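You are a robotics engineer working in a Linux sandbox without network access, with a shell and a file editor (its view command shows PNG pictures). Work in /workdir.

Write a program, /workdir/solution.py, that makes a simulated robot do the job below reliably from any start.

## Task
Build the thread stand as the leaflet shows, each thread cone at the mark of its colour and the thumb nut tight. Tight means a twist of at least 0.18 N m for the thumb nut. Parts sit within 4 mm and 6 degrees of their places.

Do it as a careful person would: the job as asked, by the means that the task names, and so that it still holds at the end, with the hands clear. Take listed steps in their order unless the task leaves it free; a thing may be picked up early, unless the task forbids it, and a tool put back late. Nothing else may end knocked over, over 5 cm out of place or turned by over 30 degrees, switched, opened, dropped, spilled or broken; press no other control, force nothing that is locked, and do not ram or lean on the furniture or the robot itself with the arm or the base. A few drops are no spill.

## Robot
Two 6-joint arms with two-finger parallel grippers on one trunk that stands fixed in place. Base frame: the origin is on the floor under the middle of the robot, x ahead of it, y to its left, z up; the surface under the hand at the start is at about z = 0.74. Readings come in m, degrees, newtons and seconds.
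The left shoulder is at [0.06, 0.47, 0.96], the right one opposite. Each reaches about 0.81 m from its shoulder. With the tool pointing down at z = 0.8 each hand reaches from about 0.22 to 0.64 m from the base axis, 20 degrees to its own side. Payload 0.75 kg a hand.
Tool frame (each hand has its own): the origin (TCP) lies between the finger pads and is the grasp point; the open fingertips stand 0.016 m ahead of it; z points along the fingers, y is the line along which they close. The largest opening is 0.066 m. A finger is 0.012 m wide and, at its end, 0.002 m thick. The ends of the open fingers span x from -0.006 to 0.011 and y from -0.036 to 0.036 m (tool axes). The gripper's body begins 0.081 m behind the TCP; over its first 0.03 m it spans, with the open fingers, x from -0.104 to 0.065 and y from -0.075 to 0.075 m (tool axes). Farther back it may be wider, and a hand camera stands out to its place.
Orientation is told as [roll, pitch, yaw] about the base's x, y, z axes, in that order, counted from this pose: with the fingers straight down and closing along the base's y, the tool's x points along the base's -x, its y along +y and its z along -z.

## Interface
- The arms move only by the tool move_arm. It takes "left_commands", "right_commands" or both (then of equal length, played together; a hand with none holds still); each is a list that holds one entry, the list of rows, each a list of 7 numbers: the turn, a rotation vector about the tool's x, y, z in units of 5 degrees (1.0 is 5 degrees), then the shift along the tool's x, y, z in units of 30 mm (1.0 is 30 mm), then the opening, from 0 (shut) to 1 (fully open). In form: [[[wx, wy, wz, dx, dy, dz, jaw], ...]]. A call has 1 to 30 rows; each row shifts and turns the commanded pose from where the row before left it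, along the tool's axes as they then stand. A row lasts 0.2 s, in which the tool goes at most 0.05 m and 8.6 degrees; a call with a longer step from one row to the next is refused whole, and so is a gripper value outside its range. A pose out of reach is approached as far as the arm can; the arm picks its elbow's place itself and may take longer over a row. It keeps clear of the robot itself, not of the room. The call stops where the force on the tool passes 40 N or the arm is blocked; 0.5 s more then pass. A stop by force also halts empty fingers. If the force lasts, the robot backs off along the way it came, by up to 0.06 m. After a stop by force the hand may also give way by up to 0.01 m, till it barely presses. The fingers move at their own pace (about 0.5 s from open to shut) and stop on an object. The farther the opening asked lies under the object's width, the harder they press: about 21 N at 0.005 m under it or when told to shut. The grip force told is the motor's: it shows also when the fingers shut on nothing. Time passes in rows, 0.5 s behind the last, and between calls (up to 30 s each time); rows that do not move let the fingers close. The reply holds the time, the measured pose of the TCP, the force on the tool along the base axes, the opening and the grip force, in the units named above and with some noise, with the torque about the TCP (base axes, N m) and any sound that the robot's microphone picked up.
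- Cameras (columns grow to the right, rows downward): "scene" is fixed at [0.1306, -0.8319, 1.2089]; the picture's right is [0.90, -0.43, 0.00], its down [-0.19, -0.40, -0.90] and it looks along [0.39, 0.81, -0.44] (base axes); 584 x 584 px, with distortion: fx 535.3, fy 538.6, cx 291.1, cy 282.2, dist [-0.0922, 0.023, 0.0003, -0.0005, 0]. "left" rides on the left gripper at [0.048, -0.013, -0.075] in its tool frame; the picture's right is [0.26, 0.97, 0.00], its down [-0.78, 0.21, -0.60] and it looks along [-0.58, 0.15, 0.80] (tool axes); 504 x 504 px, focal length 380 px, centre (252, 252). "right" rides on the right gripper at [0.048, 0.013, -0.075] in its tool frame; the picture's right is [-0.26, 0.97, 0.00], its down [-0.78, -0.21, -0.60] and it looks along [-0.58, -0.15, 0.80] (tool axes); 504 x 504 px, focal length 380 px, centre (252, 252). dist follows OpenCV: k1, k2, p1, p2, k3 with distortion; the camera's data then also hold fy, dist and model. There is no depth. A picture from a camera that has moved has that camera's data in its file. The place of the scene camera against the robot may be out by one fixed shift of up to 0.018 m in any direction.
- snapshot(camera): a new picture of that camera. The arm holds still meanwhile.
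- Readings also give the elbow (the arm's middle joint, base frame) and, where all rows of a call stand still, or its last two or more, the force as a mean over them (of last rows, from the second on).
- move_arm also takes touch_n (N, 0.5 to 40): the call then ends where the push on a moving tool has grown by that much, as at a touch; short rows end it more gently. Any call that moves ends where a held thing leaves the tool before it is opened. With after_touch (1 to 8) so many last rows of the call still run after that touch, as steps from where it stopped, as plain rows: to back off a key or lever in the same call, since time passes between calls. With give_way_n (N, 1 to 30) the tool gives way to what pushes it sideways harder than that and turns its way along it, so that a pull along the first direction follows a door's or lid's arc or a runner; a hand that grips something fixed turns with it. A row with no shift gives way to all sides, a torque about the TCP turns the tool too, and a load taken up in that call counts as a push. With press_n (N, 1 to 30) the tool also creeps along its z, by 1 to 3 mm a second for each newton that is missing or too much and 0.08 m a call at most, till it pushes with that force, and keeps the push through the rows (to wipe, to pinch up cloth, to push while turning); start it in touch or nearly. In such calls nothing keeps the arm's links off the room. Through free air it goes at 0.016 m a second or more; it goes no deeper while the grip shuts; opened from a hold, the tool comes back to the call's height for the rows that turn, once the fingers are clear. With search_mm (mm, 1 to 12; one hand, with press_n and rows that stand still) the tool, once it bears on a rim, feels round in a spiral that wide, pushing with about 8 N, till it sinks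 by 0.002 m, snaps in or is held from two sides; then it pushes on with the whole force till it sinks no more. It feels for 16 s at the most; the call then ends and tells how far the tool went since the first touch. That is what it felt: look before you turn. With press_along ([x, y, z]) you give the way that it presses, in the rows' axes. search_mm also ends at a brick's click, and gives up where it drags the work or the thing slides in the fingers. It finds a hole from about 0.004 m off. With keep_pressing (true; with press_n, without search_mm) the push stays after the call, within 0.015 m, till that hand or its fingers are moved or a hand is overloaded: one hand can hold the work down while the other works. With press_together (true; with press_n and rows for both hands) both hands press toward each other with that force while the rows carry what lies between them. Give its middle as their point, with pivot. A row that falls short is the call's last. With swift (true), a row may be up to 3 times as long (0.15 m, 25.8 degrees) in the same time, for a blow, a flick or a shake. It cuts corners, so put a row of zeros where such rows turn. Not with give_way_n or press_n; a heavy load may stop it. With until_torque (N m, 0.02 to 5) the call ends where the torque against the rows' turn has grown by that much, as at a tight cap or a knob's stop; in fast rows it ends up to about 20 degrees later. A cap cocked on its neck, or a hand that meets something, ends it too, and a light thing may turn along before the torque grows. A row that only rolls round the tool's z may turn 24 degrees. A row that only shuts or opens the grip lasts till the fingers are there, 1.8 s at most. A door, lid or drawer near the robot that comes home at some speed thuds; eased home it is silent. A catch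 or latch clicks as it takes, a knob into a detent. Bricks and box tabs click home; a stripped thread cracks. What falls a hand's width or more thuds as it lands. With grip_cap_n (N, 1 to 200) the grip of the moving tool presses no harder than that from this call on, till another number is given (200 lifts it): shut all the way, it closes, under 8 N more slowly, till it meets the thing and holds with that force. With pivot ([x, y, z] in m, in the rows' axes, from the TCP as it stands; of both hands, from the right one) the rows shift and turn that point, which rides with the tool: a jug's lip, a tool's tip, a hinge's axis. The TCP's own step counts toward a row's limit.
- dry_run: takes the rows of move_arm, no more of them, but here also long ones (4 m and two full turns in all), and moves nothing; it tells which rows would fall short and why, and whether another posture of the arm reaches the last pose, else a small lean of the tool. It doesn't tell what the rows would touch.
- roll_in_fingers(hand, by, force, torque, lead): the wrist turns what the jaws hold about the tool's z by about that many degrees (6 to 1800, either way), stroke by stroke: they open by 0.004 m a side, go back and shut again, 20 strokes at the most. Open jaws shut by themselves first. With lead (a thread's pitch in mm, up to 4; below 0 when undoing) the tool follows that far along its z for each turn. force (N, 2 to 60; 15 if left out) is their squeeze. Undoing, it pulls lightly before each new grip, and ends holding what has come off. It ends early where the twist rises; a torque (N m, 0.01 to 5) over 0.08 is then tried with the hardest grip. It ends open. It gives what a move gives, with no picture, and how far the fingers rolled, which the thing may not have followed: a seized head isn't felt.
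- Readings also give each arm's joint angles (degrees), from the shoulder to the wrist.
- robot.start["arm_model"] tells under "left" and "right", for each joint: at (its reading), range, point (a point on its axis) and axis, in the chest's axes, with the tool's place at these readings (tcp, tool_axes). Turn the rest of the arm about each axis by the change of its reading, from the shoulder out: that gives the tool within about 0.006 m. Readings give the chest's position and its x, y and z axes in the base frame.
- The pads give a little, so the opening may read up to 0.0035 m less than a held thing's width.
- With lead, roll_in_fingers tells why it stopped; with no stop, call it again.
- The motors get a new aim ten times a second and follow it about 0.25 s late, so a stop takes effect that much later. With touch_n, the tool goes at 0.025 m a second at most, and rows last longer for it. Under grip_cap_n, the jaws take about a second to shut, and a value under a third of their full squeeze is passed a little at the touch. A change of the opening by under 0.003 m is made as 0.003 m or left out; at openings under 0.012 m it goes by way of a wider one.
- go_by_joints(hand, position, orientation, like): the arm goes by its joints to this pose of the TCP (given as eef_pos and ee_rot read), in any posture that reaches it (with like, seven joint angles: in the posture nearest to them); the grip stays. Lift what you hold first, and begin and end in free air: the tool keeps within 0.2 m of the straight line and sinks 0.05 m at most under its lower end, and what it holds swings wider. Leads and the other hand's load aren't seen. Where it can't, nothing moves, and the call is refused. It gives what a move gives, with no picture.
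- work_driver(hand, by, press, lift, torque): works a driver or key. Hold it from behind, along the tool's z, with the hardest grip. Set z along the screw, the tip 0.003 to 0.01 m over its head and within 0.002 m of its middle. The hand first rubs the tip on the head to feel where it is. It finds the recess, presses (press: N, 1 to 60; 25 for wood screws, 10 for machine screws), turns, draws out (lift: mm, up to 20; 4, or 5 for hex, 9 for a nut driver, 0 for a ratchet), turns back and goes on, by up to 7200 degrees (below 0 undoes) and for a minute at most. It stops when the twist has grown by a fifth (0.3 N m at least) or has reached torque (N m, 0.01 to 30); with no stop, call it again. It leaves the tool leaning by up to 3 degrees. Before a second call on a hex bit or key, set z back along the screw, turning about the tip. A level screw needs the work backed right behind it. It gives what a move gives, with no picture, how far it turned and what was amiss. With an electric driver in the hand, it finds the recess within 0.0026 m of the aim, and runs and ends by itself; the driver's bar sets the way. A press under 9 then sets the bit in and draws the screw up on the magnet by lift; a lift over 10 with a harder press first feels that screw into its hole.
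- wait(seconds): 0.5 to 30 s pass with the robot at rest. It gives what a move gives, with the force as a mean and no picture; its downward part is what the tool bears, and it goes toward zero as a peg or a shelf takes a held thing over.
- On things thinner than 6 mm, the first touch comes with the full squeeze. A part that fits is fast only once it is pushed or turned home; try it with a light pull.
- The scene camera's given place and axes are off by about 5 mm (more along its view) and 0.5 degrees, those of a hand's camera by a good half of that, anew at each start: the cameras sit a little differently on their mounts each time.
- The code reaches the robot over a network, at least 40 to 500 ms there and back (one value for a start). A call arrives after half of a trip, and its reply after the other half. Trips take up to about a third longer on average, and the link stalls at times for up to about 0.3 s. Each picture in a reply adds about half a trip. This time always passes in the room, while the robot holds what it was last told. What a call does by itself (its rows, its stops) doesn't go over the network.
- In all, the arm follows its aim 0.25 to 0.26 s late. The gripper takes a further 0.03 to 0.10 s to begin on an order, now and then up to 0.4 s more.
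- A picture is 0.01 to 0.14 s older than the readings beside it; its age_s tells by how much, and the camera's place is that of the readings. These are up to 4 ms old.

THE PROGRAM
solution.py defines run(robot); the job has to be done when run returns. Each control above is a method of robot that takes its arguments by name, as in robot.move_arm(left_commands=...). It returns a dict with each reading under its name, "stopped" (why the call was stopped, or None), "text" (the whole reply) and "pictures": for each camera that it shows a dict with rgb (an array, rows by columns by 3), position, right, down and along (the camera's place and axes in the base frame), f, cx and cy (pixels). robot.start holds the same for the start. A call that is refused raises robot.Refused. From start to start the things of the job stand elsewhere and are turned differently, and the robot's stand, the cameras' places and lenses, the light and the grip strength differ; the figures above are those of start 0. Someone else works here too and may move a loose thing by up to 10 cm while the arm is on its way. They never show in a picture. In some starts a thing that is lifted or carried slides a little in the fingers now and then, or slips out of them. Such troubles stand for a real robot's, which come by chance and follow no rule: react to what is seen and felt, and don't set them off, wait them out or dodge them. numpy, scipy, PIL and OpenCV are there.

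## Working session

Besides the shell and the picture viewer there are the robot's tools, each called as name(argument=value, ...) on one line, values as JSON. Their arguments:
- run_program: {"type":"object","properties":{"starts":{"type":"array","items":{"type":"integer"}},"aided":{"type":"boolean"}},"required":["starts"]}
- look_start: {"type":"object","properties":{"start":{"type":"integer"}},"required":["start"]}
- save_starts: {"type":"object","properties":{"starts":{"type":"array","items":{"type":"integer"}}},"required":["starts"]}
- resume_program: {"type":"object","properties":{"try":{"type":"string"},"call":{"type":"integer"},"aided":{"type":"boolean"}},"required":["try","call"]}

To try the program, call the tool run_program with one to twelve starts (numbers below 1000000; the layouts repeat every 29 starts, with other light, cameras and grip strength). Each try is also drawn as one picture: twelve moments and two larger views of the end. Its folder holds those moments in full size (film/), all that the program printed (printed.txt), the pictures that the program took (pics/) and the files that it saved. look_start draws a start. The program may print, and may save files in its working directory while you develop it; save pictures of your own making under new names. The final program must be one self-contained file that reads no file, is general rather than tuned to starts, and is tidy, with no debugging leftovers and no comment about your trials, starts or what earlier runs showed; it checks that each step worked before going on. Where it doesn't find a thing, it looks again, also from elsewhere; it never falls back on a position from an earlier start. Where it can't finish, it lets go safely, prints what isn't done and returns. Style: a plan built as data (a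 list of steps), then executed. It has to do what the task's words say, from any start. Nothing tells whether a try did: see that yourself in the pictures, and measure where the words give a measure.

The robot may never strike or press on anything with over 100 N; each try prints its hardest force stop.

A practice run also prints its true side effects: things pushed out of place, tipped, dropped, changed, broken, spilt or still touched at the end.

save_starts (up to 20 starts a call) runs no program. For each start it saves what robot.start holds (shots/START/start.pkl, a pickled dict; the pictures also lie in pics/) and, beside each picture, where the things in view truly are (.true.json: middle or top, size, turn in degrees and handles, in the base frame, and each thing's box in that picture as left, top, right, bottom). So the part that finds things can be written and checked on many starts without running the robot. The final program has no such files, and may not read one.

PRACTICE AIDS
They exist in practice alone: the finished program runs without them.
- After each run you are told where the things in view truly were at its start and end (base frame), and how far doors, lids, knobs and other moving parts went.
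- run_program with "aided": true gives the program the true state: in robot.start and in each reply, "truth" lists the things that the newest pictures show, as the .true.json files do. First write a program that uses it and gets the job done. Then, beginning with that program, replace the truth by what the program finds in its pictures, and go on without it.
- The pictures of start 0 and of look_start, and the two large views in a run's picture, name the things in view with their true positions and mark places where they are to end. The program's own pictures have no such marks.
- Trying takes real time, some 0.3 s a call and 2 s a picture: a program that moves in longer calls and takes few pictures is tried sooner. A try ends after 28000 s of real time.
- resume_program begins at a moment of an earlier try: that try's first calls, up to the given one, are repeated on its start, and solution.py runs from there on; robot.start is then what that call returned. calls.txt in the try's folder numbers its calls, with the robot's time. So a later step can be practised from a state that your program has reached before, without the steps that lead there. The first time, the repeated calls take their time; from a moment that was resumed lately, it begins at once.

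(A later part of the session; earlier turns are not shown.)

```bash
cd /workdir && cat src/30_view.py src/40_calib.py src/45_arm.py
```

```text
# ------------------------------------------------------------------ pictures

def ramp(x, low, high):
    return np.clip((x - low) / (high - low), 0, 1)


def packed(image, dtype=np.uint8):
    """An image of values from 0 to 1, as whole numbers."""
    return np.round(image * np.iinfo(dtype).max).astype(dtype)


def sample(image, uv):
    """Values of a packed image at pixel positions."""
    flat = uv.reshape(-1, 1, 2).astype(np.float32)
    parts = [cv2.remap(image, flat[i:i + 30000], None, cv2.INTER_LINEAR,
                       borderMode=cv2.BORDER_REPLICATE) for i in range(0, len(flat), 30000)]
    values = np.concatenate(parts or [np.zeros(0)]).astype(np.float32) / np.iinfo(image.dtype).max
    return values.reshape(uv.shape[:-1] + image.shape[2:])


def heading(normal):
    """The nearest of eight directions in a picture."""
    return np.round(np.arctan2(normal[:, 1], normal[:, 0]) / np.pi * 8).astype(int) % 8


class Camera:
    """A hand's camera at some pose, and what is known to block its sight."""

    def __init__(self, pose, blind, screens=()):
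        self.pose, self.blind, self.screens = pose, blind, screens
        self.focal, self.centre = FOCAL, (SIZE - 1) / 2

    def project(self, points):
        q = (points - self.pose[:3, 3]) @ self.pose[:3, :3]
        return q[..., :2] / np.maximum(q[..., 2:], 1e-3) * self.focal + self.centre

    def ray(self, uv):
        xy = (np.asarray(uv, float) - self.centre) / self.focal
        return unit(np.concatenate([xy, np.ones_like(xy[..., :1])], -1) @ self.pose[:3, :3].T)

    def at_height(self, uv, z):
        ray, eye = self.ray(uv), self.pose[:3, 3]
        return eye + ray * (z - eye[2]) / np.minimum(ray[..., 2:], -1e-3)

    def frames(self, points):
        """Whether points lie in the picture, and clear of the fingers."""
        uv = self.project(points)
        col, row = np.clip(np.round(uv), 0, SIZE - 1).astype(int).T
        return ((uv > 4) & (uv < SIZE - 5)).all(-1) & ~self.blind[row, col]

    def shows(self, points):
        inside = self.frames(points)
        for shape, pose in self.screens:
            back = inv(pose)
            inside[inside] = ~shape.hides(carry(back, self.pose[:3, 3]), carry(back, points[inside]))
        return inside

    def covers(self, points):
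        """How well it shows points on the table, from 0 to 1."""
        sight = self.pose[:3, 3] - points
        return self.shows(points) * ramp(unit(sight)[:, 2], 0.4, 0.7) * ramp(norm(sight, axis=1), 0.6, 0.4)

    def outline(self, shape, pose):
        """Visible edge points of a part: places, pixels, outward normals, paints, shares."""
        index = shape.seen_from(carry(inv(pose), self.pose[:3, 3]))
        points = carry(pose, shape.data[index, :3])
        keep = self.shows(points)
        index, points = index[keep], points[keep]
        uv = self.project(points)
        along, out = (self.project(points + 1e-4 * shape.data[index, i:i + 3] @ pose[:3, :3].T) - uv
                      for i in (3, 12))
        normal = unit(along[:, ::-1] * [1, -1])
        normal *= np.where((normal * out).sum(1) < 0, -1, 1)[:, None]
        share = np.minimum(norm(along, axis=1) / 1e-4 * shape.data[index, 17] / 4, 1)
        return points, uv, normal, shape.paint[index], share


class View(Camera):
    """A picture, taken at some motor angles."""

    def __init__(self, picture, hand, motors, blind):
        super().__init__(None, blind)
        self.hand, self.motors, self.doubt, self.maps = hand, motors, None, {}
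        self.focal, self.centre = picture['f'], np.array([picture['cx'], picture['cy']]) - 0.5
        self.image = packed(cv2.GaussianBlur(picture['rgb'] / np.float32(255), (0, 0), 0.6), np.uint16)
        self.lenience = 0.15                      # the worth of an edge that has the wrong colour
        light, warm, green = self.tones()
        wood = (abs(warm - 0.65) < 0.25) & (abs(green - 0.04) < 0.1) & ~blind
        self.exposure = np.median(light[wood]) if wood.sum() > 2000 else np.log(125)

    @property
    def rgb(self):
        return self.image / np.float32(257)

    def tones(self):
        """Brightness, red against blue, and green against both, on a log scale."""
        rgb = self.rgb + 4
        r, g, b = cv2.split(cv2.log(rgb))
        return cv2.log(sum(cv2.split(rgb)) / 3), r - b, g - (r + b) / 2

    def paint(self, name):
        """A packed map of how much each pixel looks like the named surface."""
        if name not in self.maps:
            light, warm, green = self.tones()
            light, plain = light - self.exposure, ramp(abs(green), 0.22, 0.14)

            def tinted(hue, span, depth):
                r, g, b = cv2.split(self.rgb)
                off = wrap(np.arctan2(3 ** 0.5 * (g - b), 2 * r - g - b) / DEG - hue, 360)
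                most = np.maximum(np.maximum(r, g), b)
                full = (most - np.minimum(np.minimum(r, g), b)) / (most + 8)
                return ramp(abs(off), 1.2 * span, 0.8 * span) * ramp(full, depth - 0.08, depth + 0.08)

            self.maps[name] = packed({
                'black': lambda: ramp(light, -0.6, -0.95) * ramp(abs(warm), 0.8, 0.55),
                'grey': lambda: ramp(warm, 0.33, 0.18) * ramp(warm, -0.7, -0.5) * plain,
                'white': lambda: ramp(abs(warm - 0.15), 0.38, 0.24) * ramp(light, -0.6, -0.25) * plain,
                'wood': lambda: ramp(abs(warm - 0.7), 0.42, 0.3) * plain,
                'table': lambda: ramp(abs(warm - 0.7), 0.42, 0.3) * ramp(light, -0.75, -0.5) * plain,
                'blue': lambda: tinted(-125, 16, 0.38),
                'green': lambda: tinted(93, 30, 0.42),
                'red': lambda: tinted(-2, 12, 0.38),
                'orange': lambda: tinted(16, 7, 0.64),
            }[name]())
        return self.maps[name]

    def profiles(self, uv, normal, paint, reach):
        """Edge strength along each normal, in half pixels from -reach to reach."""
        steps = np.arange(-2 * reach - 1, 2 * reach + 2) / 2
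        spots = uv[:, None] + steps[:, None] * normal[:, None]
        tangent = normal[:, None, ::-1] * [1, -1]
        colour = sum(sample(self.image, spots + k * tangent) for k in (-1, 0, 1)) * (255 / 3)
        level = colour.mean(2)[:, 1:-1]
        slope = norm(colour[:, 2:] - colour[:, :-2], axis=2)
        strength = slope / (level + 25)
        fits = np.ones_like(strength)
        for name in set(paint) - {'any'}:
            mine = paint == name
            fits[mine] = sample(self.paint(name), spots[mine, 1:-1] - 2 * normal[mine, None])
        return steps[1:-1], slope, strength / (strength + 0.07) * (self.lenience + (1 - self.lenience) * fits)

    def edges(self, uv, normal, paint, reach):
        """Offset to the best edge near each outline point, and its worth."""
        steps, slope, worth = self.profiles(uv, normal, paint, int(np.ceil(reach)) + 1)
        peak = (slope[:, 1:-1] >= slope[:, :-2]) & (slope[:, 1:-1] > slope[:, 2:])
        score = peak * worth[:, 1:-1] * np.exp(-0.5 * (steps[1:-1] / reach) ** 2)
        rows, best = np.arange(len(uv)), score.argmax(1) + 1
        a, b, c = (slope[rows, best + k] for k in (-1, 0, 1))
        offset = steps[best] + np.clip(0.25 * (c - a) / np.maximum(2 * b - a - c, 1e-6), -0.3, 0.3)
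        return offset, np.where(score.max(1) > 0, worth[rows, best], 0)

    def slopes(self):
        """Edge strength across each of eight directions."""
        if 'slopes' not in self.maps:
            soft = cv2.GaussianBlur(self.rgb, (0, 0), 0.8)
            dx, dy = (cv2.Sobel(soft, -1, i, 1 - i, scale=1 / 8) for i in (1, 0))
            xx, xy, yy = (dx * dx).sum(2), (dx * dy).sum(2), (dy * dy).sum(2)
            level, maps = soft.mean(2) + 25, []
            for a in np.arange(8) * np.pi / 8:
                c, s = float(np.cos(a)), float(np.sin(a))
                across = np.maximum(c * c * xx + 2 * c * s * xy + s * s * yy, 0)
                strength = np.sqrt(across) / level
                aligned = (across / (xx + yy + 1e-6)) ** 2
                maps.append(packed(strength / (strength + 0.05) * aligned * ~self.blind))
            self.maps['slopes'] = maps
        return self.maps['slopes']

    def scan(self, shape, pose, shifts):
        """How well a part's outline fits at each of many shifts of its pose."""
        points, _, normal, _, share = self.outline(shape, pose)
        spots, way = self.project(points + shifts[:, None]), heading(normal)
        scores = [sample(slope, spots[:, way == k]) @ share[way == k] for k, slope in enumerate(self.slopes())]
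        return sum(scores) / (share.sum() + 5)

    def sweep(self, shape, pose, reach, blur=1.2, level=True):
        """The pose shifted (level, or across the sight) to where its outline fits best, and how well."""
        points, uv, normal, paint, share = self.outline(shape, pose)
        if len(uv) < 8:
            return pose, 0.0
        pad, total = reach + 3, np.zeros((2 * reach + 1,) * 2, np.float32)
        slopes = [np.pad(m, pad) for m in self.slopes()]
        paints = {name: np.pad(self.paint(name) * np.float32(0.85 / 255) + 0.15, pad) for name in set(paint) - {'any'}}
        edge_at, paint_at = (np.round(spots).astype(int) + 3 for spots in (uv, uv - 2 * normal))
        for (u, v), (i, j), k, name, w in zip(edge_at, paint_at, heading(normal), paint, share):
            n = len(total)
            edge = slopes[k][v:v + n, u:u + n] * np.float32(w / 255)
            total += edge * paints[name][j:j + n, i:i + n] if name in paints else edge
        total = cv2.GaussianBlur(total / share.sum(), (0, 0), blur)
        offsets = np.arange(-reach, reach + 1)
        total *= 1 - 0.15 * (offsets[:, None] ** 2 + offsets ** 2) / reach ** 2
        row, col = np.unravel_index(total.argmax(), total.shape)
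        middle, eye = points.mean(0), self.pose[:3, 3]
        pixel = self.project(middle) + [col - reach, row - reach]
        place = self.at_height(pixel, middle[2]) if level else eye + self.ray(pixel) * norm(middle - eye)
        return nudged(pose, np.r_[place - middle, 0, 0, 0]), float(total.max())


class Fit:
    """A part's pose as fitted to one picture."""

    def __init__(self, view, shape, guess, cov, start=None, reaches=(5, 3, 2, 1.5, 1.2)):
        shift = lever(guess[:3, 3] - view.pose[:3, 3])
        prior = inv(cov + shift @ view.doubt @ shift.T)
        self.pose = guess if start is None else start
        self.support, self.count, self.info = 0.0, 0.0, np.zeros((6, 6))
        for reach in reaches:
            points, uv, normal, paint, share = view.outline(shape, self.pose)
            if len(uv) < 8:
                self.support = 0.0
                break
            offset, worth = view.edges(uv, normal, paint, reach)
            grad = np.stack([((view.project(points + 1e-5 * e) - uv) * normal).sum(1) / 1e-5
                             for e in np.eye(3)], 1)
            J = np.c_[grad, np.cross(points - self.pose[:3, 3], grad)]
            pull, step = prior @ gap(self.pose, guess), np.zeros(6)
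            for scale in (reach, reach / 2, reach / 3, reach / 3):
                weight = share * worth ** 2 / (1 + ((offset - J @ step) / scale) ** 2) ** 2
                self.info = J.T @ (J * weight[:, None])
                step = np.linalg.solve(self.info + prior, J.T @ (weight * offset) + pull)
            self.pose = nudged(self.pose, step)
            hit = (abs(offset - J @ step) < 1.0) * ramp(worth, 0.2, 0.45)
            self.support, self.count = float(hit @ share / share.sum()), float(hit @ share)
        self.view, self.cov = view, inv(self.info + prior)
        moved = gap(guess, self.pose)
        self.surprise = float(np.sqrt(moved @ prior @ moved))


# ------------------------------------------------------------------ calibration

def finger_shape():
    shape = Shape(0.8)
    for wedge in finger_hulls(FULL_OPENING)[::2]:
        shape.hull(wedge / MM, 'black')
    keep = shape.data[:, 2] > -0.036
    shape.data, shape.paint = shape.data[keep], shape.paint[keep]
    return shape


class Calibration:
    """Where the hands and their cameras truly are, learnt from pictures of the base and the fingers.

    Each arm has 17 unknowns: six joint offsets, the shift and lean of its foot, its camera's seat.
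    Each place at which the base was seen adds three: x, y and yaw.
    """

    DEVIATION = np.r_[np.array([1.5, 0.6, 0.6, 3, 2, 2]) * DEG, [2.5 * MM] * 3, [0.25 * DEG] * 2,
                      [3.5 * MM] * 3, [0.2 * DEG] * 3]
    SPAN = {'left': np.arange(17), 'right': np.arange(17, 34)}
    SCATTER = spread(0.25, 0.25, 0.05, 0.05)

    def __init__(self):
        self.x, self.cov = np.zeros(34), np.diag(np.tile(self.DEVIATION, 2) ** 2)
        self.sightings, self.seats = [], {hand: [] for hand in SIDE}

    def foot(self, hand):
        ideal = frame(shoulder(hand))
        return nudged(ideal, np.r_[self.x[self.SPAN[hand][6:11]], 0]) @ inv(ideal)

    def mount(self, hand):
        return nudged(camera_mount(hand), self.x[self.SPAN[hand][11:]])

    def tool(self, hand, motors):
        return self.foot(hand) @ forward(hand, motors + self.x[self.SPAN[hand][:6]])[0]

    def motors(self, hand, tool):
        return joints_for(hand, inv(self.foot(hand)) @ tool) - self.x[self.SPAN[hand][:6]]

    def camera(self, hand, motors):
        """The camera's pose at these motor angles, and how it hangs on the unknowns."""
        tool, foot, span = self.tool(hand, motors), self.foot(hand), self.SPAN[hand]
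        pose, H = tool @ self.mount(hand), np.zeros((6, len(self.x)))
        joints = np.kron(np.eye(2), foot[:3, :3]) @ jacobian(hand, motors + self.x[span[:6]])
        H[:, span] = np.c_[lever(pose[:3, 3] - tool[:3, 3]) @ joints,
                           lever(pose[:3, 3] - carry(foot, shoulder(hand)))[:, :5], np.kron(np.eye(2), tool[:3, :3])]
        return pose, H

    def doubt(self, hand, q):
        H = self.camera(hand, q)[1]
        return H @ self.cov @ H.T + self.SCATTER

    def place(self, view):
        """Gives a hand's picture the camera pose that is best known by now."""
        view.pose, view.doubt = self.camera(view.hand, view.motors)[0], self.doubt(view.hand, view.motors)
        return view

    def base(self, first=-3):
        x, y, yaw = self.x[first:][:3]
        return frame([x, y, TABLE], rot_z(yaw))

    def new_place(self, pose):
        self.x = np.r_[self.x, pose[:2, 3], yaw_of(pose)]
        self.cov = np.pad(self.cov, (0, 3))
        self.cov[-3:, -3:] = np.diag([0.05, 0.05, 0.1]) ** 2

    def misfit(self, hand, q, seen, info, first):
        """One sighting's residual, its slope and its noise."""
        camera, H = self.camera(hand, q)
        base = camera @ seen
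        shift = lever(base[:3, 3] - camera[:3, 3])
        H = -shift @ H
        H[[0, 1, 5], [first, first + 1, first + 2]] = 1
        return gap(self.base(first), base), H, inv(info + inv(spread(50, 50, 30, 30))) + shift @ self.SCATTER @ shift.T

    def add(self, hand, q, fit):
        sighting = (hand, q, inv(fit.view.pose) @ fit.pose, fit.info)
        if self.sightings:
            residual, H, noise = self.misfit(*sighting, len(self.x) - 3)
        if not self.sightings or residual @ np.linalg.solve(H @ self.cov @ H.T + noise, residual) > 120:
            self.new_place(fit.pose)
        self.sightings.append((*sighting, len(self.x) - 3))
        self.solve()

    def add_fingers(self, view):
        """Measures the camera's seat from the outline of the open fingers."""
        hand, view, shape = view.hand, copy(view), finger_shape()
        view.pose, view.doubt = camera_mount(hand), spread(4, 4, 0.25, 0.25)
        view.blind, view.maps = np.zeros_like(view.blind), {}
        points, _, normal = (values[::3] for values in view.outline(shape, np.eye(4))[:3])
        shifts = np.array(list(product(range(-8, 9), range(-8, 9), range(-17, 18)))) @ view.pose[:3, :3].T * MM
        spots = view.project(points + shifts[:, None])
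        inside, outside = (sample(view.paint('black'), spots + side * normal).mean(1) for side in (-4, 4))
        start = frame(shifts[np.argmax(inside - outside)])
        fit = Fit(view, shape, np.eye(4), np.zeros((6, 6)), start, (6, 5, 4, 3, 2, 1.5))
        if fit.support > 0.6:
            self.seats[hand].append(gap(view.pose, inv(fit.pose) @ view.pose))
            self.solve()

    def solve(self):
        extra = len(self.x) - 34
        for _ in range(3):
            info = np.diag(np.r_[np.tile(self.DEVIATION, 2) ** -2, np.ones(extra)])
            pull = info @ np.r_[-self.x[:34], np.zeros(extra)]
            for hand, seats in self.seats.items():
                if seats:
                    part = self.SPAN[hand][11:]
                    weight = 1 / np.diag(spread(0.35, 0.5, 0.15, 0.15))
                    info[part, part] += weight
                    pull[part] += weight * (np.median(seats, 0) - self.x[part])
            for sighting in self.sightings:
                residual, H, noise = self.misfit(*sighting)
                weight = inv(noise + H @ self.cov @ H.T)
                weight = inv(noise) / (1 + residual @ weight @ residual / 30)
                info += H.T @ weight @ H
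                pull += H.T @ weight @ residual
            self.x = self.x + np.linalg.solve(info, pull)
        self.cov = inv(info)


# ------------------------------------------------------------------ moving an arm

class Trouble(Exception):
    """A step did not work; it may be tried again."""


class Arm:
    """One arm, moved in true (calibrated) terms, with its sag and friction allowed for."""

    def __init__(self, robot, hand, calibration):
        self.robot, self.hand, self.calibration = robot, hand, calibration
        self.jaw, self.held, self.in_hand = 1.0, None, None
        self.home = joints_for(hand, tool_pose([0.3, 0.45 * SIDE[hand], 1.05], 0, 0))
        self.read(robot.start)
        self.aim, self.bias = self.motors, np.zeros(6)

    def read(self, reply):
        self.reply, self.width = reply, reply[self.hand + '_width']
        self.motors = joints_for(self.hand, read_pose(reply, self.hand))

    @property
    def pose(self):
        return self.calibration.tool(self.hand, self.motors)

    @property
    def q(self):
        return joints_for(self.hand, self.pose)

    @property
    def part(self):
        """The pose of what the fingers hold."""
        return self.pose @ self.in_hand

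    @property
    def empty(self):
        return self.width < 2 * MM

    def balls(self, width=None):
        """The gripper and what it holds, as balls in the tool's frame."""
        balls = body_balls(max(self.width, self.jaw * FULL_OPENING) if width is None or self.held else width)
        return np.r_[balls, carry_balls(self.in_hand, self.held.kind.shape.balls())] if self.held else balls

    def to_motors(self, q):
        return self.calibration.motors(self.hand, forward(self.hand, q)[0])

    def aims(self, path, wrench=np.zeros(6)):
        """Motor aims that take the true joints along a path, pushing with `wrench` at the TCP."""
        aims, reached, lead = [], self.motors, np.zeros(6)
        for q, load in zip(path, np.broadcast_to(wrench, (len(path), 6))):
            q = self.to_motors(q)
            moving = abs(q - reached) > 0.05 * DEG
            lead = np.where(moving, PLAY * np.sign(q - reached), lead)
            reached = np.where(moving, q, reached)
            torques = jacobian(self.hand, q).T @ load - weight_torques(self.hand, q)
            aims.append(reached + lead + self.bias + torques / STIFFNESS)
        return aims

    def rows(self, aims, splits=None):
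        """The rows of move_arm for a list of aims, and the aim that each row ends at."""
        rows, ends, at = [], [], self.aim
        for aim in aims:
            T0 = forward(self.hand, at)[0]
            step = gap(T0, forward(self.hand, aim)[0])
            n = splits or int(max(norm(step[:3]) / 0.04, max(norm(step[3:]), *abs(aim - at) / 1.5) / (7 * DEG))) + 1
            for k in range(1, n + 1):
                ends.append(at + (aim - at) * k / n)
                T1 = forward(self.hand, ends[-1])[0]
                d, T0 = inv(T0) @ T1, T1
                rows.append(np.r_[turn_of(d[:3, :3]) / (5 * DEG), d[:3, 3] / 0.03, self.jaw].tolist())
            at = aim
        return rows, ends

    def note(self, reply, aim):
        """Takes in the reply to a call that should have ended at `aim`."""
        self.read(reply)
        self.aim = self.motors.copy() if reply['stopped'] else aim

    def take(self, reply, aim):
        self.note(reply, aim)
        if reply['stopped']:
            raise Trouble(f"the {self.hand} arm was stopped: {reply['stopped']}")
        if 'out of reach' in reply['text']:
            self.aim = self.aims([self.q])[0]
            self.renew()
            raise Trouble(f'the {self.hand} arm was at the end of its reach')

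    def send(self, aims):
        rows, ends = self.rows(aims)
        for i in range(0, len(rows), 30):
            reply = self.robot.move_arm(**{self.hand + '_commands': [rows[i:i + 30]]})
            self.take(reply, ends[i:i + 30][-1])

    def follow(self, path, free=True, wrench=np.zeros(6)):
        """Goes along a path of true joint angles. In free air it learns from what it falls short."""
        goal = self.to_motors(path[-1])
        asked = abs(goal - self.motors) > 0.05 * DEG
        self.send(self.aims(path, wrench))
        if free:
            self.bias = np.clip(self.bias + 0.6 * asked * (goal - self.motors), -4 * DEG, 4 * DEG)
            self.bias /= max(1, norm(jacobian(self.hand, goal) @ self.bias * [1, 1, 1, 0.2, 0.2, 0.2]) / 0.018)

    def go_by_joints(self, motors):
        """From any posture to these motor angles; this also tells exactly what is commanded."""
        T = forward(self.hand, motors)[0]
        like = np.insert(motors / DEG * ([-1, 1, 1, -1, 1, -1] if self.hand == 'left' else 1), 2, 0)
        angles = Rotation.from_matrix(T[:3, :3] @ FINGERS_DOWN).as_euler('xyz', degrees=True)
        self.note(self.robot.go_by_joints(hand=self.hand, position=T[:3, 3].tolist(),
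                                          orientation=angles.tolist(), like=like.tolist()), motors)

    def renew(self):
        """Commands the present aim outright: over many rows the commanded pose creeps away from it."""
        self.bias = np.clip(self.bias, -0.7 * DEG, 0.7 * DEG)
        with suppress(self.robot.Refused):
            self.go_by_joints(self.aim)

    def eased(self, pose):
        """Joint angles for a pose. If it is a little too far off, the tool leans about the foot of what it holds."""
        pivot = frame(self.in_hand[:3, 3] if self.held else PAD)
        for _ in range(25):
            wrist, q = wrist_of(self.hand, pose), joints_for(self.hand, pose)
            if norm(wrist) < REACH + 6 * MM and in_range(q, DEG):
                return q
            pose = nudged(pose @ pivot, np.r_[0, 0, 0, unit(np.cross(pose[:3, 2], wrist)) * 0.4 * DEG]) @ inv(pivot)
        raise Trouble(f"out of the {self.hand} arm's reach")

    def line(self, goal, step=10 * MM, **options):
        """Takes the tool along a straight line."""
        start, move = self.pose, gap(self.pose, goal)
        n = int(max(norm(move[:3]) / step, norm(move[3:]) / (4 * DEG))) + 1
        self.follow([self.eased(nudged(start, move * k / n)) for k in range(1, n + 1)], **options)

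    def settle(self, goal, point=(0, 0, 0), within=0.9 * MM, height=1.5 * MM, lean=0.8 * DEG, tries=10):
        """Brings a point that rides with the tool to its place, in the end by the wrist alone."""
        goal = forward(self.hand, self.eased(goal))[0]
        for _ in range(tries):
            pose = self.pose
            shift = lever(pose[:3, :3] @ point)
            miss = np.r_[carry(goal, point) - carry(pose, point), gap(pose, goal)[3:]]
            if norm(miss[:2]) < within and abs(miss[2]) < height and norm(miss[3:]) < lean:
                break
            weights = 1 / np.r_[within / 5, within / 5, height / 2, [lean / 2] * 3]
            J = weights[:, None] * (shift @ jacobian(self.hand, self.q))
            ease = np.diag((np.array([0.1, 0.12, 0.12, 0.6, 0.6, 1.0]) * DEG) ** -2.0)
            if norm(miss[:3]) > 3 * MM or abs(miss[2]) > height or norm(miss[3:]) > lean:
                ease = ease / 100
            step = np.linalg.solve(J.T @ J + ease, J.T @ (weights * miss))
            if abs(step).max() < 12 * DEG:
                self.follow([self.q + step])
            else:
                self.line(goal)
        return norm((carry(goal, point) - carry(self.pose, point))[:2])

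    def grip(self, width):
        self.jaw = float(np.clip(width / FULL_OPENING, 0, 1))
        self.take(self.robot.move_arm(**{self.hand + '_commands': [[[0.0] * 6 + [self.jaw]] * 3]}), self.aim)

    def grips(self, kind):
        """Whether the fingers stand as they do on a part of this kind."""
        return abs(self.width - (kind.width - 1.2) * MM) < 3.5 * MM

    def roll(self, angle, **options):
        """Turns the last joint alone; gives the torque against the turn, or None if that or a slip ended it."""
        n = int(abs(angle) / (12 * DEG)) + 1
        rows = [[0.0, 0.0, angle / n / (5 * DEG), 0.0, 0.0, 0.0, self.jaw]] * n
        reply = self.robot.move_arm(**{self.hand + '_commands': [rows]}, **options)
        if any(cause in (reply['stopped'] or '') for cause in ('torque', 'left the tool')):
            return self.note(reply, self.aim)
        self.take(reply, self.aim + np.eye(6)[5] * angle)
        return -np.sign(angle) * self.pose[:3, 2] @ reply[self.hand + '_torque']

    def push(self, poses, force):
        """Takes the held part through some poses while it is pushed down along its axis."""
        tools = [pose @ inv(self.in_hand) for pose in poses]
        wrench = np.r_[-UP, np.cross(tools[-1][:3, :3] @ self.in_hand[:3, 3], -UP)]
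        self.follow([self.eased(tool) for tool in tools], False, np.reshape(force, (-1, 1)) * wrench)

    def look(self):
        picture = self.robot.snapshot(camera=self.hand)['pictures'][self.hand]
        axes = Rotation.from_matrix(np.transpose([picture[k] for k in ('right', 'down', 'along')]))
        tool = frame(picture['position'], axes.as_matrix()) @ inv(camera_mount(self.hand))
        self.motors = joints_for(self.hand, tool)
        blind = finger_mask(self.calibration.mount(self.hand), self.width)
        return self.calibration.place(View(picture, self.hand, self.motors, blind))
```

```bash
cd /workdir && cat src/50_world.py src/60_find.py
```

```text
# ------------------------------------------------------------------ the table, and ways through it

TRUNK = Shape(100).block(oblong(700, 1600, 0, -155), oblong(700, 1600, 825, -155), 'any')


@dataclass(eq=False)
class Thing:
    kind: Kind
    pose: np.ndarray
    host: object = None      # the rack or the base, if it sits in one
    seat: object = None      # the place in the stand that it was brought to
    held: bool = False
    lost: bool = False
    fitted: bool = False     # whether it was seen to sit at its seat

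    @property
    def place(self):
        return self.pose[:3, 3]

    @property
    def upright(self):
        return self.pose[2, 2] > 0.97 and self.place[2] < TABLE + 7 * MM

    @property
    def loose(self):
        return self.kind.width > 0 and not self.host and not self.held


class World:
    """What stands where, and collision-free ways for the arms."""

    def __init__(self):
        self.things, self.table, self.marks, self.known = [], None, None, False

    def all(self, name):
        return [thing for thing in self.things if thing.kind.name == name]

    def one(self, name):
        return self.all(name)[0]

    def group(self, thing):
        """A thing and all that sits in it."""
        return [other for other in self.things if thing in (other, other.host)]

    def shape_of(self, thing):
        shape = Shape()
        for member in self.group(thing):
            shape.add(member.kind.shape, inv(thing.pose) @ member.pose)
        return shape

    def shift(self, thing, pose):
        move = pose @ inv(thing.pose)
        for member in self.group(thing):
            member.pose = move @ member.pose

    def solids_of(self, things):
        return [solid for thing in things if not thing.held for solid in thing.kind.shape.solids_at(thing.pose)]

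    def solids(self, skip=()):
        """All that an arm could hit. Until the parts are known, the room that they may take counts too."""
        solids = [box((-1, -1, 0), (1.5, 1, TABLE - 5 * MM)), *TRUNK.solids]
        if not self.known:
            solids += [box((0, -1, 0), (1, 1, 0.89))]
        if not self.all('leaflet'):
            solids += [box((0.52, -0.25, 0), (1, 0.36, 1.02))]
        return solids + self.walls() + self.solids_of(thing for thing in self.things if thing not in skip)

    def walls(self, margin=0.0):
        back = self.one('base').place[0] + 0.27 if self.all('base') else 0.67
        back, left = (back, 0.59) if self.table is None else self.table[1]
        return [box((back - margin, -1, 0), (2, 1, 2)), box((-1, left - margin, 0), (2, 2, 2))]

    def on_table(self, points, margin=0.0):
        least, most = self.table
        return ((points[..., :2] > least + margin) & (points[..., :2] < most - margin)).all(-1)

    def room(self, hand, path, balls, skip=()):
        """The least clearance of the arm at each point of a path."""
        every = np.concatenate([arm_balls(hand, q, balls) for q in path])
        return clearance(every, self.solids(skip)).reshape(len(path), -1).min(1)

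    def route(self, arm, goal):
        """A path from where the arm is to the joint angles `goal`, slow where room is scarce."""
        hand, balls, start = arm.hand, arm.balls(), arm.q
        ends = [forward(hand, q)[0] for q in (start, goal)]

        def rise(T, height):
            """The way straight up from T, drawing in where the reach runs out."""
            way = []
            for dz in np.arange(height - T[2, 3], 0.004, -0.02)[::-1]:
                up = raised(T, dz)
                w = wrist_of(hand, up)
                up[:2, 3] -= unit(w[:2]) * max(0, norm(w[:2]) - np.sqrt(REACH ** 2 - w[2] ** 2))
                way.append(joints_for(hand, up))
                way[-1][4] = min(way[-1][4], LIMITS[4, 1] - 7 * DEG)
            return way

        lowest, best = min(T[2, 3] for T in ends), (np.inf,)
        for height, via in [(h, []) for h in (0, lowest + 0.03, 0.9, 0.94, 0.98, 1.02, 1.06, 1.11, 1.16)] + \
                           [(h, [arm.home]) for h in (0.94, 1.0, 1.06, 1.14)]:
            corners = [start, *rise(ends[0], height), *via, *rise(ends[1], height)[::-1], goal]
            path = [start] + [a + (b - a) * t for a, b in zip(corners, corners[1:])
                              for t in np.linspace(0, 1, int(abs(b - a) @ JOINT_LEVERS / 0.012) + 2)[1:]]
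            way = np.r_[0, np.cumsum(abs(np.diff(path, axis=0)) @ JOINT_LEVERS)]
            if way[-1] < best[0] and all(in_range(q, 4 * DEG) for q in corners[1:-1]):
                room = self.room(hand, path, balls)
                tools = np.array([forward(hand, q)[0] for q in path])
                low = ramp((tools[1:, 2, :3] @ balls[:, :3].T).min(1) + tools[1:, 2, 3], TABLE + 0.12, TABLE + 0.1)
                cost = np.diff(way) @ (1 + 300 * np.exp(-room[1:] / (4.5 * MM)))
                cost += 3 * low @ norm(np.diff(tools[:, :2, 3], axis=0), axis=1)
                if cost < best[0] and room.min() > min(2 * MM, room[0] - 2 * MM, room[-1] - 2 * MM):
                    best = cost, room, way, path
        if best[0] == np.inf:
            raise Trouble(f'no free way for the {hand} arm')
        _, room, way, path = best
        rows = np.r_[0, np.cumsum(np.diff(way) / np.clip(room[1:], 0.012, 0.035 if arm.held else 0.05))]
        ticks = np.linspace(0, rows[-1], int(rows[-1]) + 2)[1:]
        return list(np.transpose([np.interp(ticks, rows, joint) for joint in np.transpose(path)])) + [goal]

    def go(self, arm, pose):
        arm.follow(self.route(arm, arm.eased(pose)))

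    def go_home(self, arm):
        if abs(arm.q - arm.home).max() > 5 * DEG:
            arm.follow(self.route(arm, arm.home))

    def screens(self, skip=()):
        return [(TRUNK, np.eye(4))] + [(t.kind.shape, t.pose) for t in self.things if t not in skip]

    def viewpoints(self, arm, target, distance, rng, steep=65 * DEG, skip=(), count=150):
        """Free poses of the tool from which its camera sees a point, the most fitting first."""
        hand, mount, found = arm.hand, camera_mount(arm.hand), []
        for _ in range(count):
            swing, tilt = rng.uniform(-70, 70) * DEG, rng.uniform(-40, 45) * DEG
            far = distance * rng.uniform(0.9, 1.5)
            T = tool_pose(target, bearing(hand, target) + swing, tilt)
            sight = T[:3, :3] @ mount[:3, :3] @ unit(np.array([0, -0.27, 1]))
            T[:3, 3] -= T[:3, :3] @ mount[:3, 3] + sight * far
            q = reachable(hand, T)
            if q is not None and T[0, 3] > 0.21:
                cost = 2 * abs(np.arcsin(-sight[2]) - steep) + 2 * far / distance + 0.3 * abs(swing)
                found.append((cost + rng.uniform(0, 0.5), T, q))
        balls = arm.balls(FULL_OPENING)
        for _, T, q in sorted(found, key=first):
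            eye = (T @ mount)[:3, 3]
            if self.room(hand, [q], balls)[0] > 0.015 and not any(
                    shape.hides(carry(inv(pose), eye), carry(inv(pose), target[None]))[0]
                    for shape, pose in self.screens(skip)):
                yield T


# ------------------------------------------------------------------ finding things

ON_TABLE = spread(10, 1.0, 0.3, 8)
FOUND, SURE = 0.55, 0.68     # shares of a part's edges that have to show where they are expected
PITCH = 3 * MM


def locate(view, shape, guess, off=12 * MM, cov=ON_TABLE):
    """Fits a part that is expected within `off` of a guess."""
    reach = int(np.clip(off * view.focal / norm(view.pose[:3, 3] - guess[:3, 3]), 6, 60))
    return Fit(view, shape, guess, cov, view.sweep(shape, guess, reach)[0])


def best_views(views, shape, pose):
    """Up to three pictures that show most of a part."""
    sizes = [view.outline(shape, pose)[4].sum() for view in views]
    return [views[i] for i in np.argsort(sizes)[::-1][:3] if sizes[i] > max(14, 0.45 * max(sizes))]


def agreement(views, shape, pose):
    return float(np.mean(sorted(Fit(view, shape, pose, spread(2, 1, 0.3, 1)).support for view in views)[-2:]))


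def confirm(views, shape, guess, off=12 * MM):
    """Fits a part that rests on the table; gives the support that it has in the pictures, and its pose."""
    views = best_views(views, shape, guess)
    if not views:
        return 0.0, guess
    best = max((locate(view, shape, guess, off) for view in views), key=lambda fit: fit.count * fit.support)
    return agreement(views, shape, best.pose), best.pose


def triangulate(views, shape, guess):
    """The same for a part that may lean on something: each picture narrows down what the last left open."""
    views, slides = best_views(views, shape, guess), np.arange(-30, 31)[:, None] * MM
    if len(views) < 2:
        return 0.0, guess
    fit = locate(views[0], shape, guess, 8 * MM, spread(8, 7, 8, 8))
    for view in views[1:] + views[:1]:
        fit = Fit(view, shape, fit.pose, fit.cov + spread(0.3, 0.3, 0.3, 0.3), reaches=(8, 5, 3, 2, 1.5))
    scores = sum(view.scan(shape, fit.pose, slides * fit.pose[:3, 2]) for view in views)
    fit.pose = fit.pose @ frame(slides[scores.argmax()] * UP)
    for view in views:
        fit = Fit(view, shape, fit.pose, fit.cov + spread(0.5, 0.5, 0.5, 0.5))
    return agreement(views, shape, fit.pose), fit.pose


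def unexplained(view, area):
    """A picture that is blind outside an area of the table, and along the edges of the things that are known."""
    pixels = cells(np.arange(2, SIZE, 4), np.arange(2, SIZE, 4), 0)[:, 1::-1]
    points = view.at_height(pixels, TABLE + 0.035)
    inside = view.shows(points) & ((points[:, :2] > area[0]) & (points[:, :2] < area[1])).all(1)
    blind = np.kron(~inside.reshape(SIZE // 4, -1), np.ones((4, 4), np.uint8))
    for shape, pose in view.screens:
        for uv in view.outline(shape, pose)[1]:
            cv2.circle(blind, np.int32(np.round(uv)), 3, 1, -1)
    rest = copy(view)
    rest.blind, rest.maps = view.blind | (blind > 0), {}
    return rest


def rods(view, kind, middle, count):
    """The ends, in pixels, of the likeliest pairs of lines that a slender part's shaft may have drawn."""
    steps = np.arange(-0.22, 0.22, MM)
    spots = view.project(cells(middle[0] + steps, middle[1] + steps, TABLE + 0.02)).reshape(len(steps), -1, 2)
    slopes = np.array([sample(slope, spots) for slope in view.slopes()]) * ((spots > 0) & (spots < SIZE)).all(2)
    side, (best, angles) = abs(kind.shape.data[0, :2]).max() / MM, np.zeros((2, *spots.shape[:2]), np.float32)
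    x, y = np.ogrid[-50:51, -50:51]
    for angle in np.arange(90) * 2 * DEG:
        c, s = np.cos(angle), np.sin(angle)
        drawn = (c * np.gradient(spots, axis=0) + s * np.gradient(spots, axis=1)).reshape(-1, 2)
        slope = np.take_along_axis(slopes, heading(drawn[:, ::-1] * [1, -1]).reshape(1, *best.shape), 0)[0]
        along = np.sign(47 - abs(x * c + y * s))
        lines = [np.float32(ramp(abs(y * c - x * s - offset), 1.8, 0.6) * along) for offset in (-side, side)]
        score = np.minimum(*(cv2.filter2D(slope, -1, line) for line in lines))
        angles[score > best], best = angle, np.maximum(score, best)
    for _ in range(count):
        i, j = np.unravel_index(best.argmax(), best.shape)
        cv2.circle(best, (int(j), int(i)), 25, 0, -1)
        centre = [middle[0] + steps[i], middle[1] + steps[j], TABLE + 0.02]
        yield view.project(centre + np.outer([-0.047, 0.047], rot_z(angles[i, j])[:, 0]))


def fallen_rods(views, kind):
    """Poses at which a slender part may lie, on the table or across what stands there."""
    slides = np.arange(-24, 25, 2)[:, None] * MM
    for view, others in [(view, [other for other in views if other is not view]) for view in views[-2:]]:
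        for ends in rods(view, kind, view.at_height([SIZE / 2, SIZE / 3], TABLE), 3):
            options = []
            for heights, order in product(product((5, 16, 26, 36), repeat=2), (1, -1) if kind.turns else (1,)):
                foot, head = (view.at_height(end, TABLE + h * MM) for end, h in zip(ends[::order], heights))
                pose = laid((foot + head) / 2 - 0.048 * unit(head - foot), head - foot)
                scores = sum(seer.scan(kind.shape, pose, slides * pose[:3, 2]) for seer in [view] + others[-3:])
                options.append((scores.max(), pose @ frame(slides[scores.argmax()] * UP)))
            yield max(options, key=first)[1]


def hunches(views, kind, area, count, rest=np.eye(4), yaws=None, solids=None):
    """Poses at which a map of the table, as drawn from the pictures, shows a part's colour and cross-section.

    `rest` is the part's pose over the table, before it is turned and shifted.
    """
    level = carry(rest, UP * kind.level * MM)[2]
    span = int(norm(carry(rest, kind.shape.data[:, :3])[:, :2], axis=1).max() / PITCH) + 5
    xs, ys = (np.arange(a - 5 * PITCH, b + 5 * PITCH, PITCH) for a, b in zip(*area))
    grid = cells(xs, ys, TABLE + level)
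    total, seen = np.zeros((2, len(grid)))
    for view in views:
        framed = view.frames(grid)
        sight = view.pose[:3, 3] - grid[framed]
        weight = ramp(unit(sight)[:, 2], 0.35, 0.7) / (sight ** 2).sum(1)
        total[framed] += weight * sample(view.paint(kind.paint), view.project(grid[framed]))
        seen[framed] += weight
    painted = ((total + 0.1) / (seen + 0.5)).reshape(len(xs), -1).astype(np.float32)
    if yaws is None:
        yaws = np.arange(0, 2 * np.pi / kind.turns, min(2 / span, 0.4)) if kind.turns else [0]
    offsets, scores = np.arange(-span, span + 1) * PITCH, []
    for yaw in yaws:
        spots = carry(inv(rest), cells(offsets, offsets, level) @ rot_z(yaw))
        away = clearance(np.c_[spots, np.zeros(len(spots))], solids or kind.shape.solids).reshape(len(offsets), -1)
        inside, ring = away <= 0, (away > 4 * MM) & (away < 12 * MM)
        scores.append(cv2.filter2D(painted, -1, np.float32(inside / inside.sum() - ring / ring.sum())))
    best, score, found = np.argmax(scores, 0), np.max(scores, 0), []
    score[:5] = score[-5:] = score[:, :5] = score[:, -5:] = 0
    while len(found) < count and score.max() > 0.12:
        i, j = np.unravel_index(score.argmax(), score.shape)
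        found.append(frame([xs[i], ys[j], TABLE], rot_z(yaws[best[i, j]])) @ rest)
        score[np.hypot(*np.ogrid[-i:len(xs) - i, -j:len(ys) - j]) < 7] = 0
    return found


def fit_base(view, guess, reach=40):
    """Fits the base in a picture whose camera may still be off by some degrees."""
    shape, eye, axis, best = KINDS['base'].shape, view.pose[:3, 3], view.pose[:3, 2], None
    for depth, roll in [(d, r) for d in (0, -0.012, 0.012) for r in (0, -3, 3)]:
        start = nudged(frame(eye), np.r_[axis * depth, axis * roll * DEG]) @ frame(-eye) @ guess
        start = view.sweep(shape, start, reach, 2, level=False)[0]
        fit = Fit(view, shape, guess, spread(30, 1, 0.1, 8), start, (8, 6, 5, 4, 3, 2, 1.5, 1.2, 1.2))
        if best is None or fit.support > best.support:
            best = fit
        if best.support > 0.82:
            break
    return best


def search_base(view):
    shape = KINDS['base'].shape
    grid = cells(np.arange(0.28, 0.7, 0.06), np.arange(-0.2, 0.33, 0.06), TABLE)
    grid = grid[view.frames(grid + 12 * MM * UP)]
    found = [view.sweep(shape, frame(p, rot_z(yaw * DEG)), 40, 2.5) for p in grid for yaw in range(-15, 16, 6)]
    found = [item for item in found if view.outline(shape, item[0])[4].sum() > 120]
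    fits = [fit_base(view, pose, 12) for pose, _ in sorted(found, key=lambda item: -item[1])[:4]]
    return max(fits, key=lambda fit: fit.support, default=None)


def table_outline(views):
    """The corners of the rectangle in which the pictures show wood."""
    xs, ys = np.arange(0.1, 1.0, 0.004), np.arange(-0.75, 0.85, 0.004)
    grid = cells(xs, ys, TABLE)
    votes, seen = np.zeros(len(grid)), np.zeros(len(grid))
    for view in views:
        shown = view.frames(grid) & (unit(view.pose[:3, 3] - grid)[:, 2] > 0.4)
        votes += shown * (sample(view.paint('table'), view.project(grid)) - 0.45)
        seen += shown
    wood = (votes / np.maximum(seen, 1)).reshape(len(xs), len(ys))

    def edge(values, profile, length):
        return values[np.argmax(np.convolve(profile, np.ones(round(length / 0.004)), 'valid'))] - 0.002

    front = edge(xs, wood[:, (abs(ys) > 0.2) & (abs(ys) < 0.5)].sum(1), TABLE_SIZE[0])
    right = edge(ys, wood[(xs > front) & (xs < front + TABLE_SIZE[0])].sum(0), TABLE_SIZE[1])
    return np.array([front, right]), np.array([front, right]) + TABLE_SIZE
```

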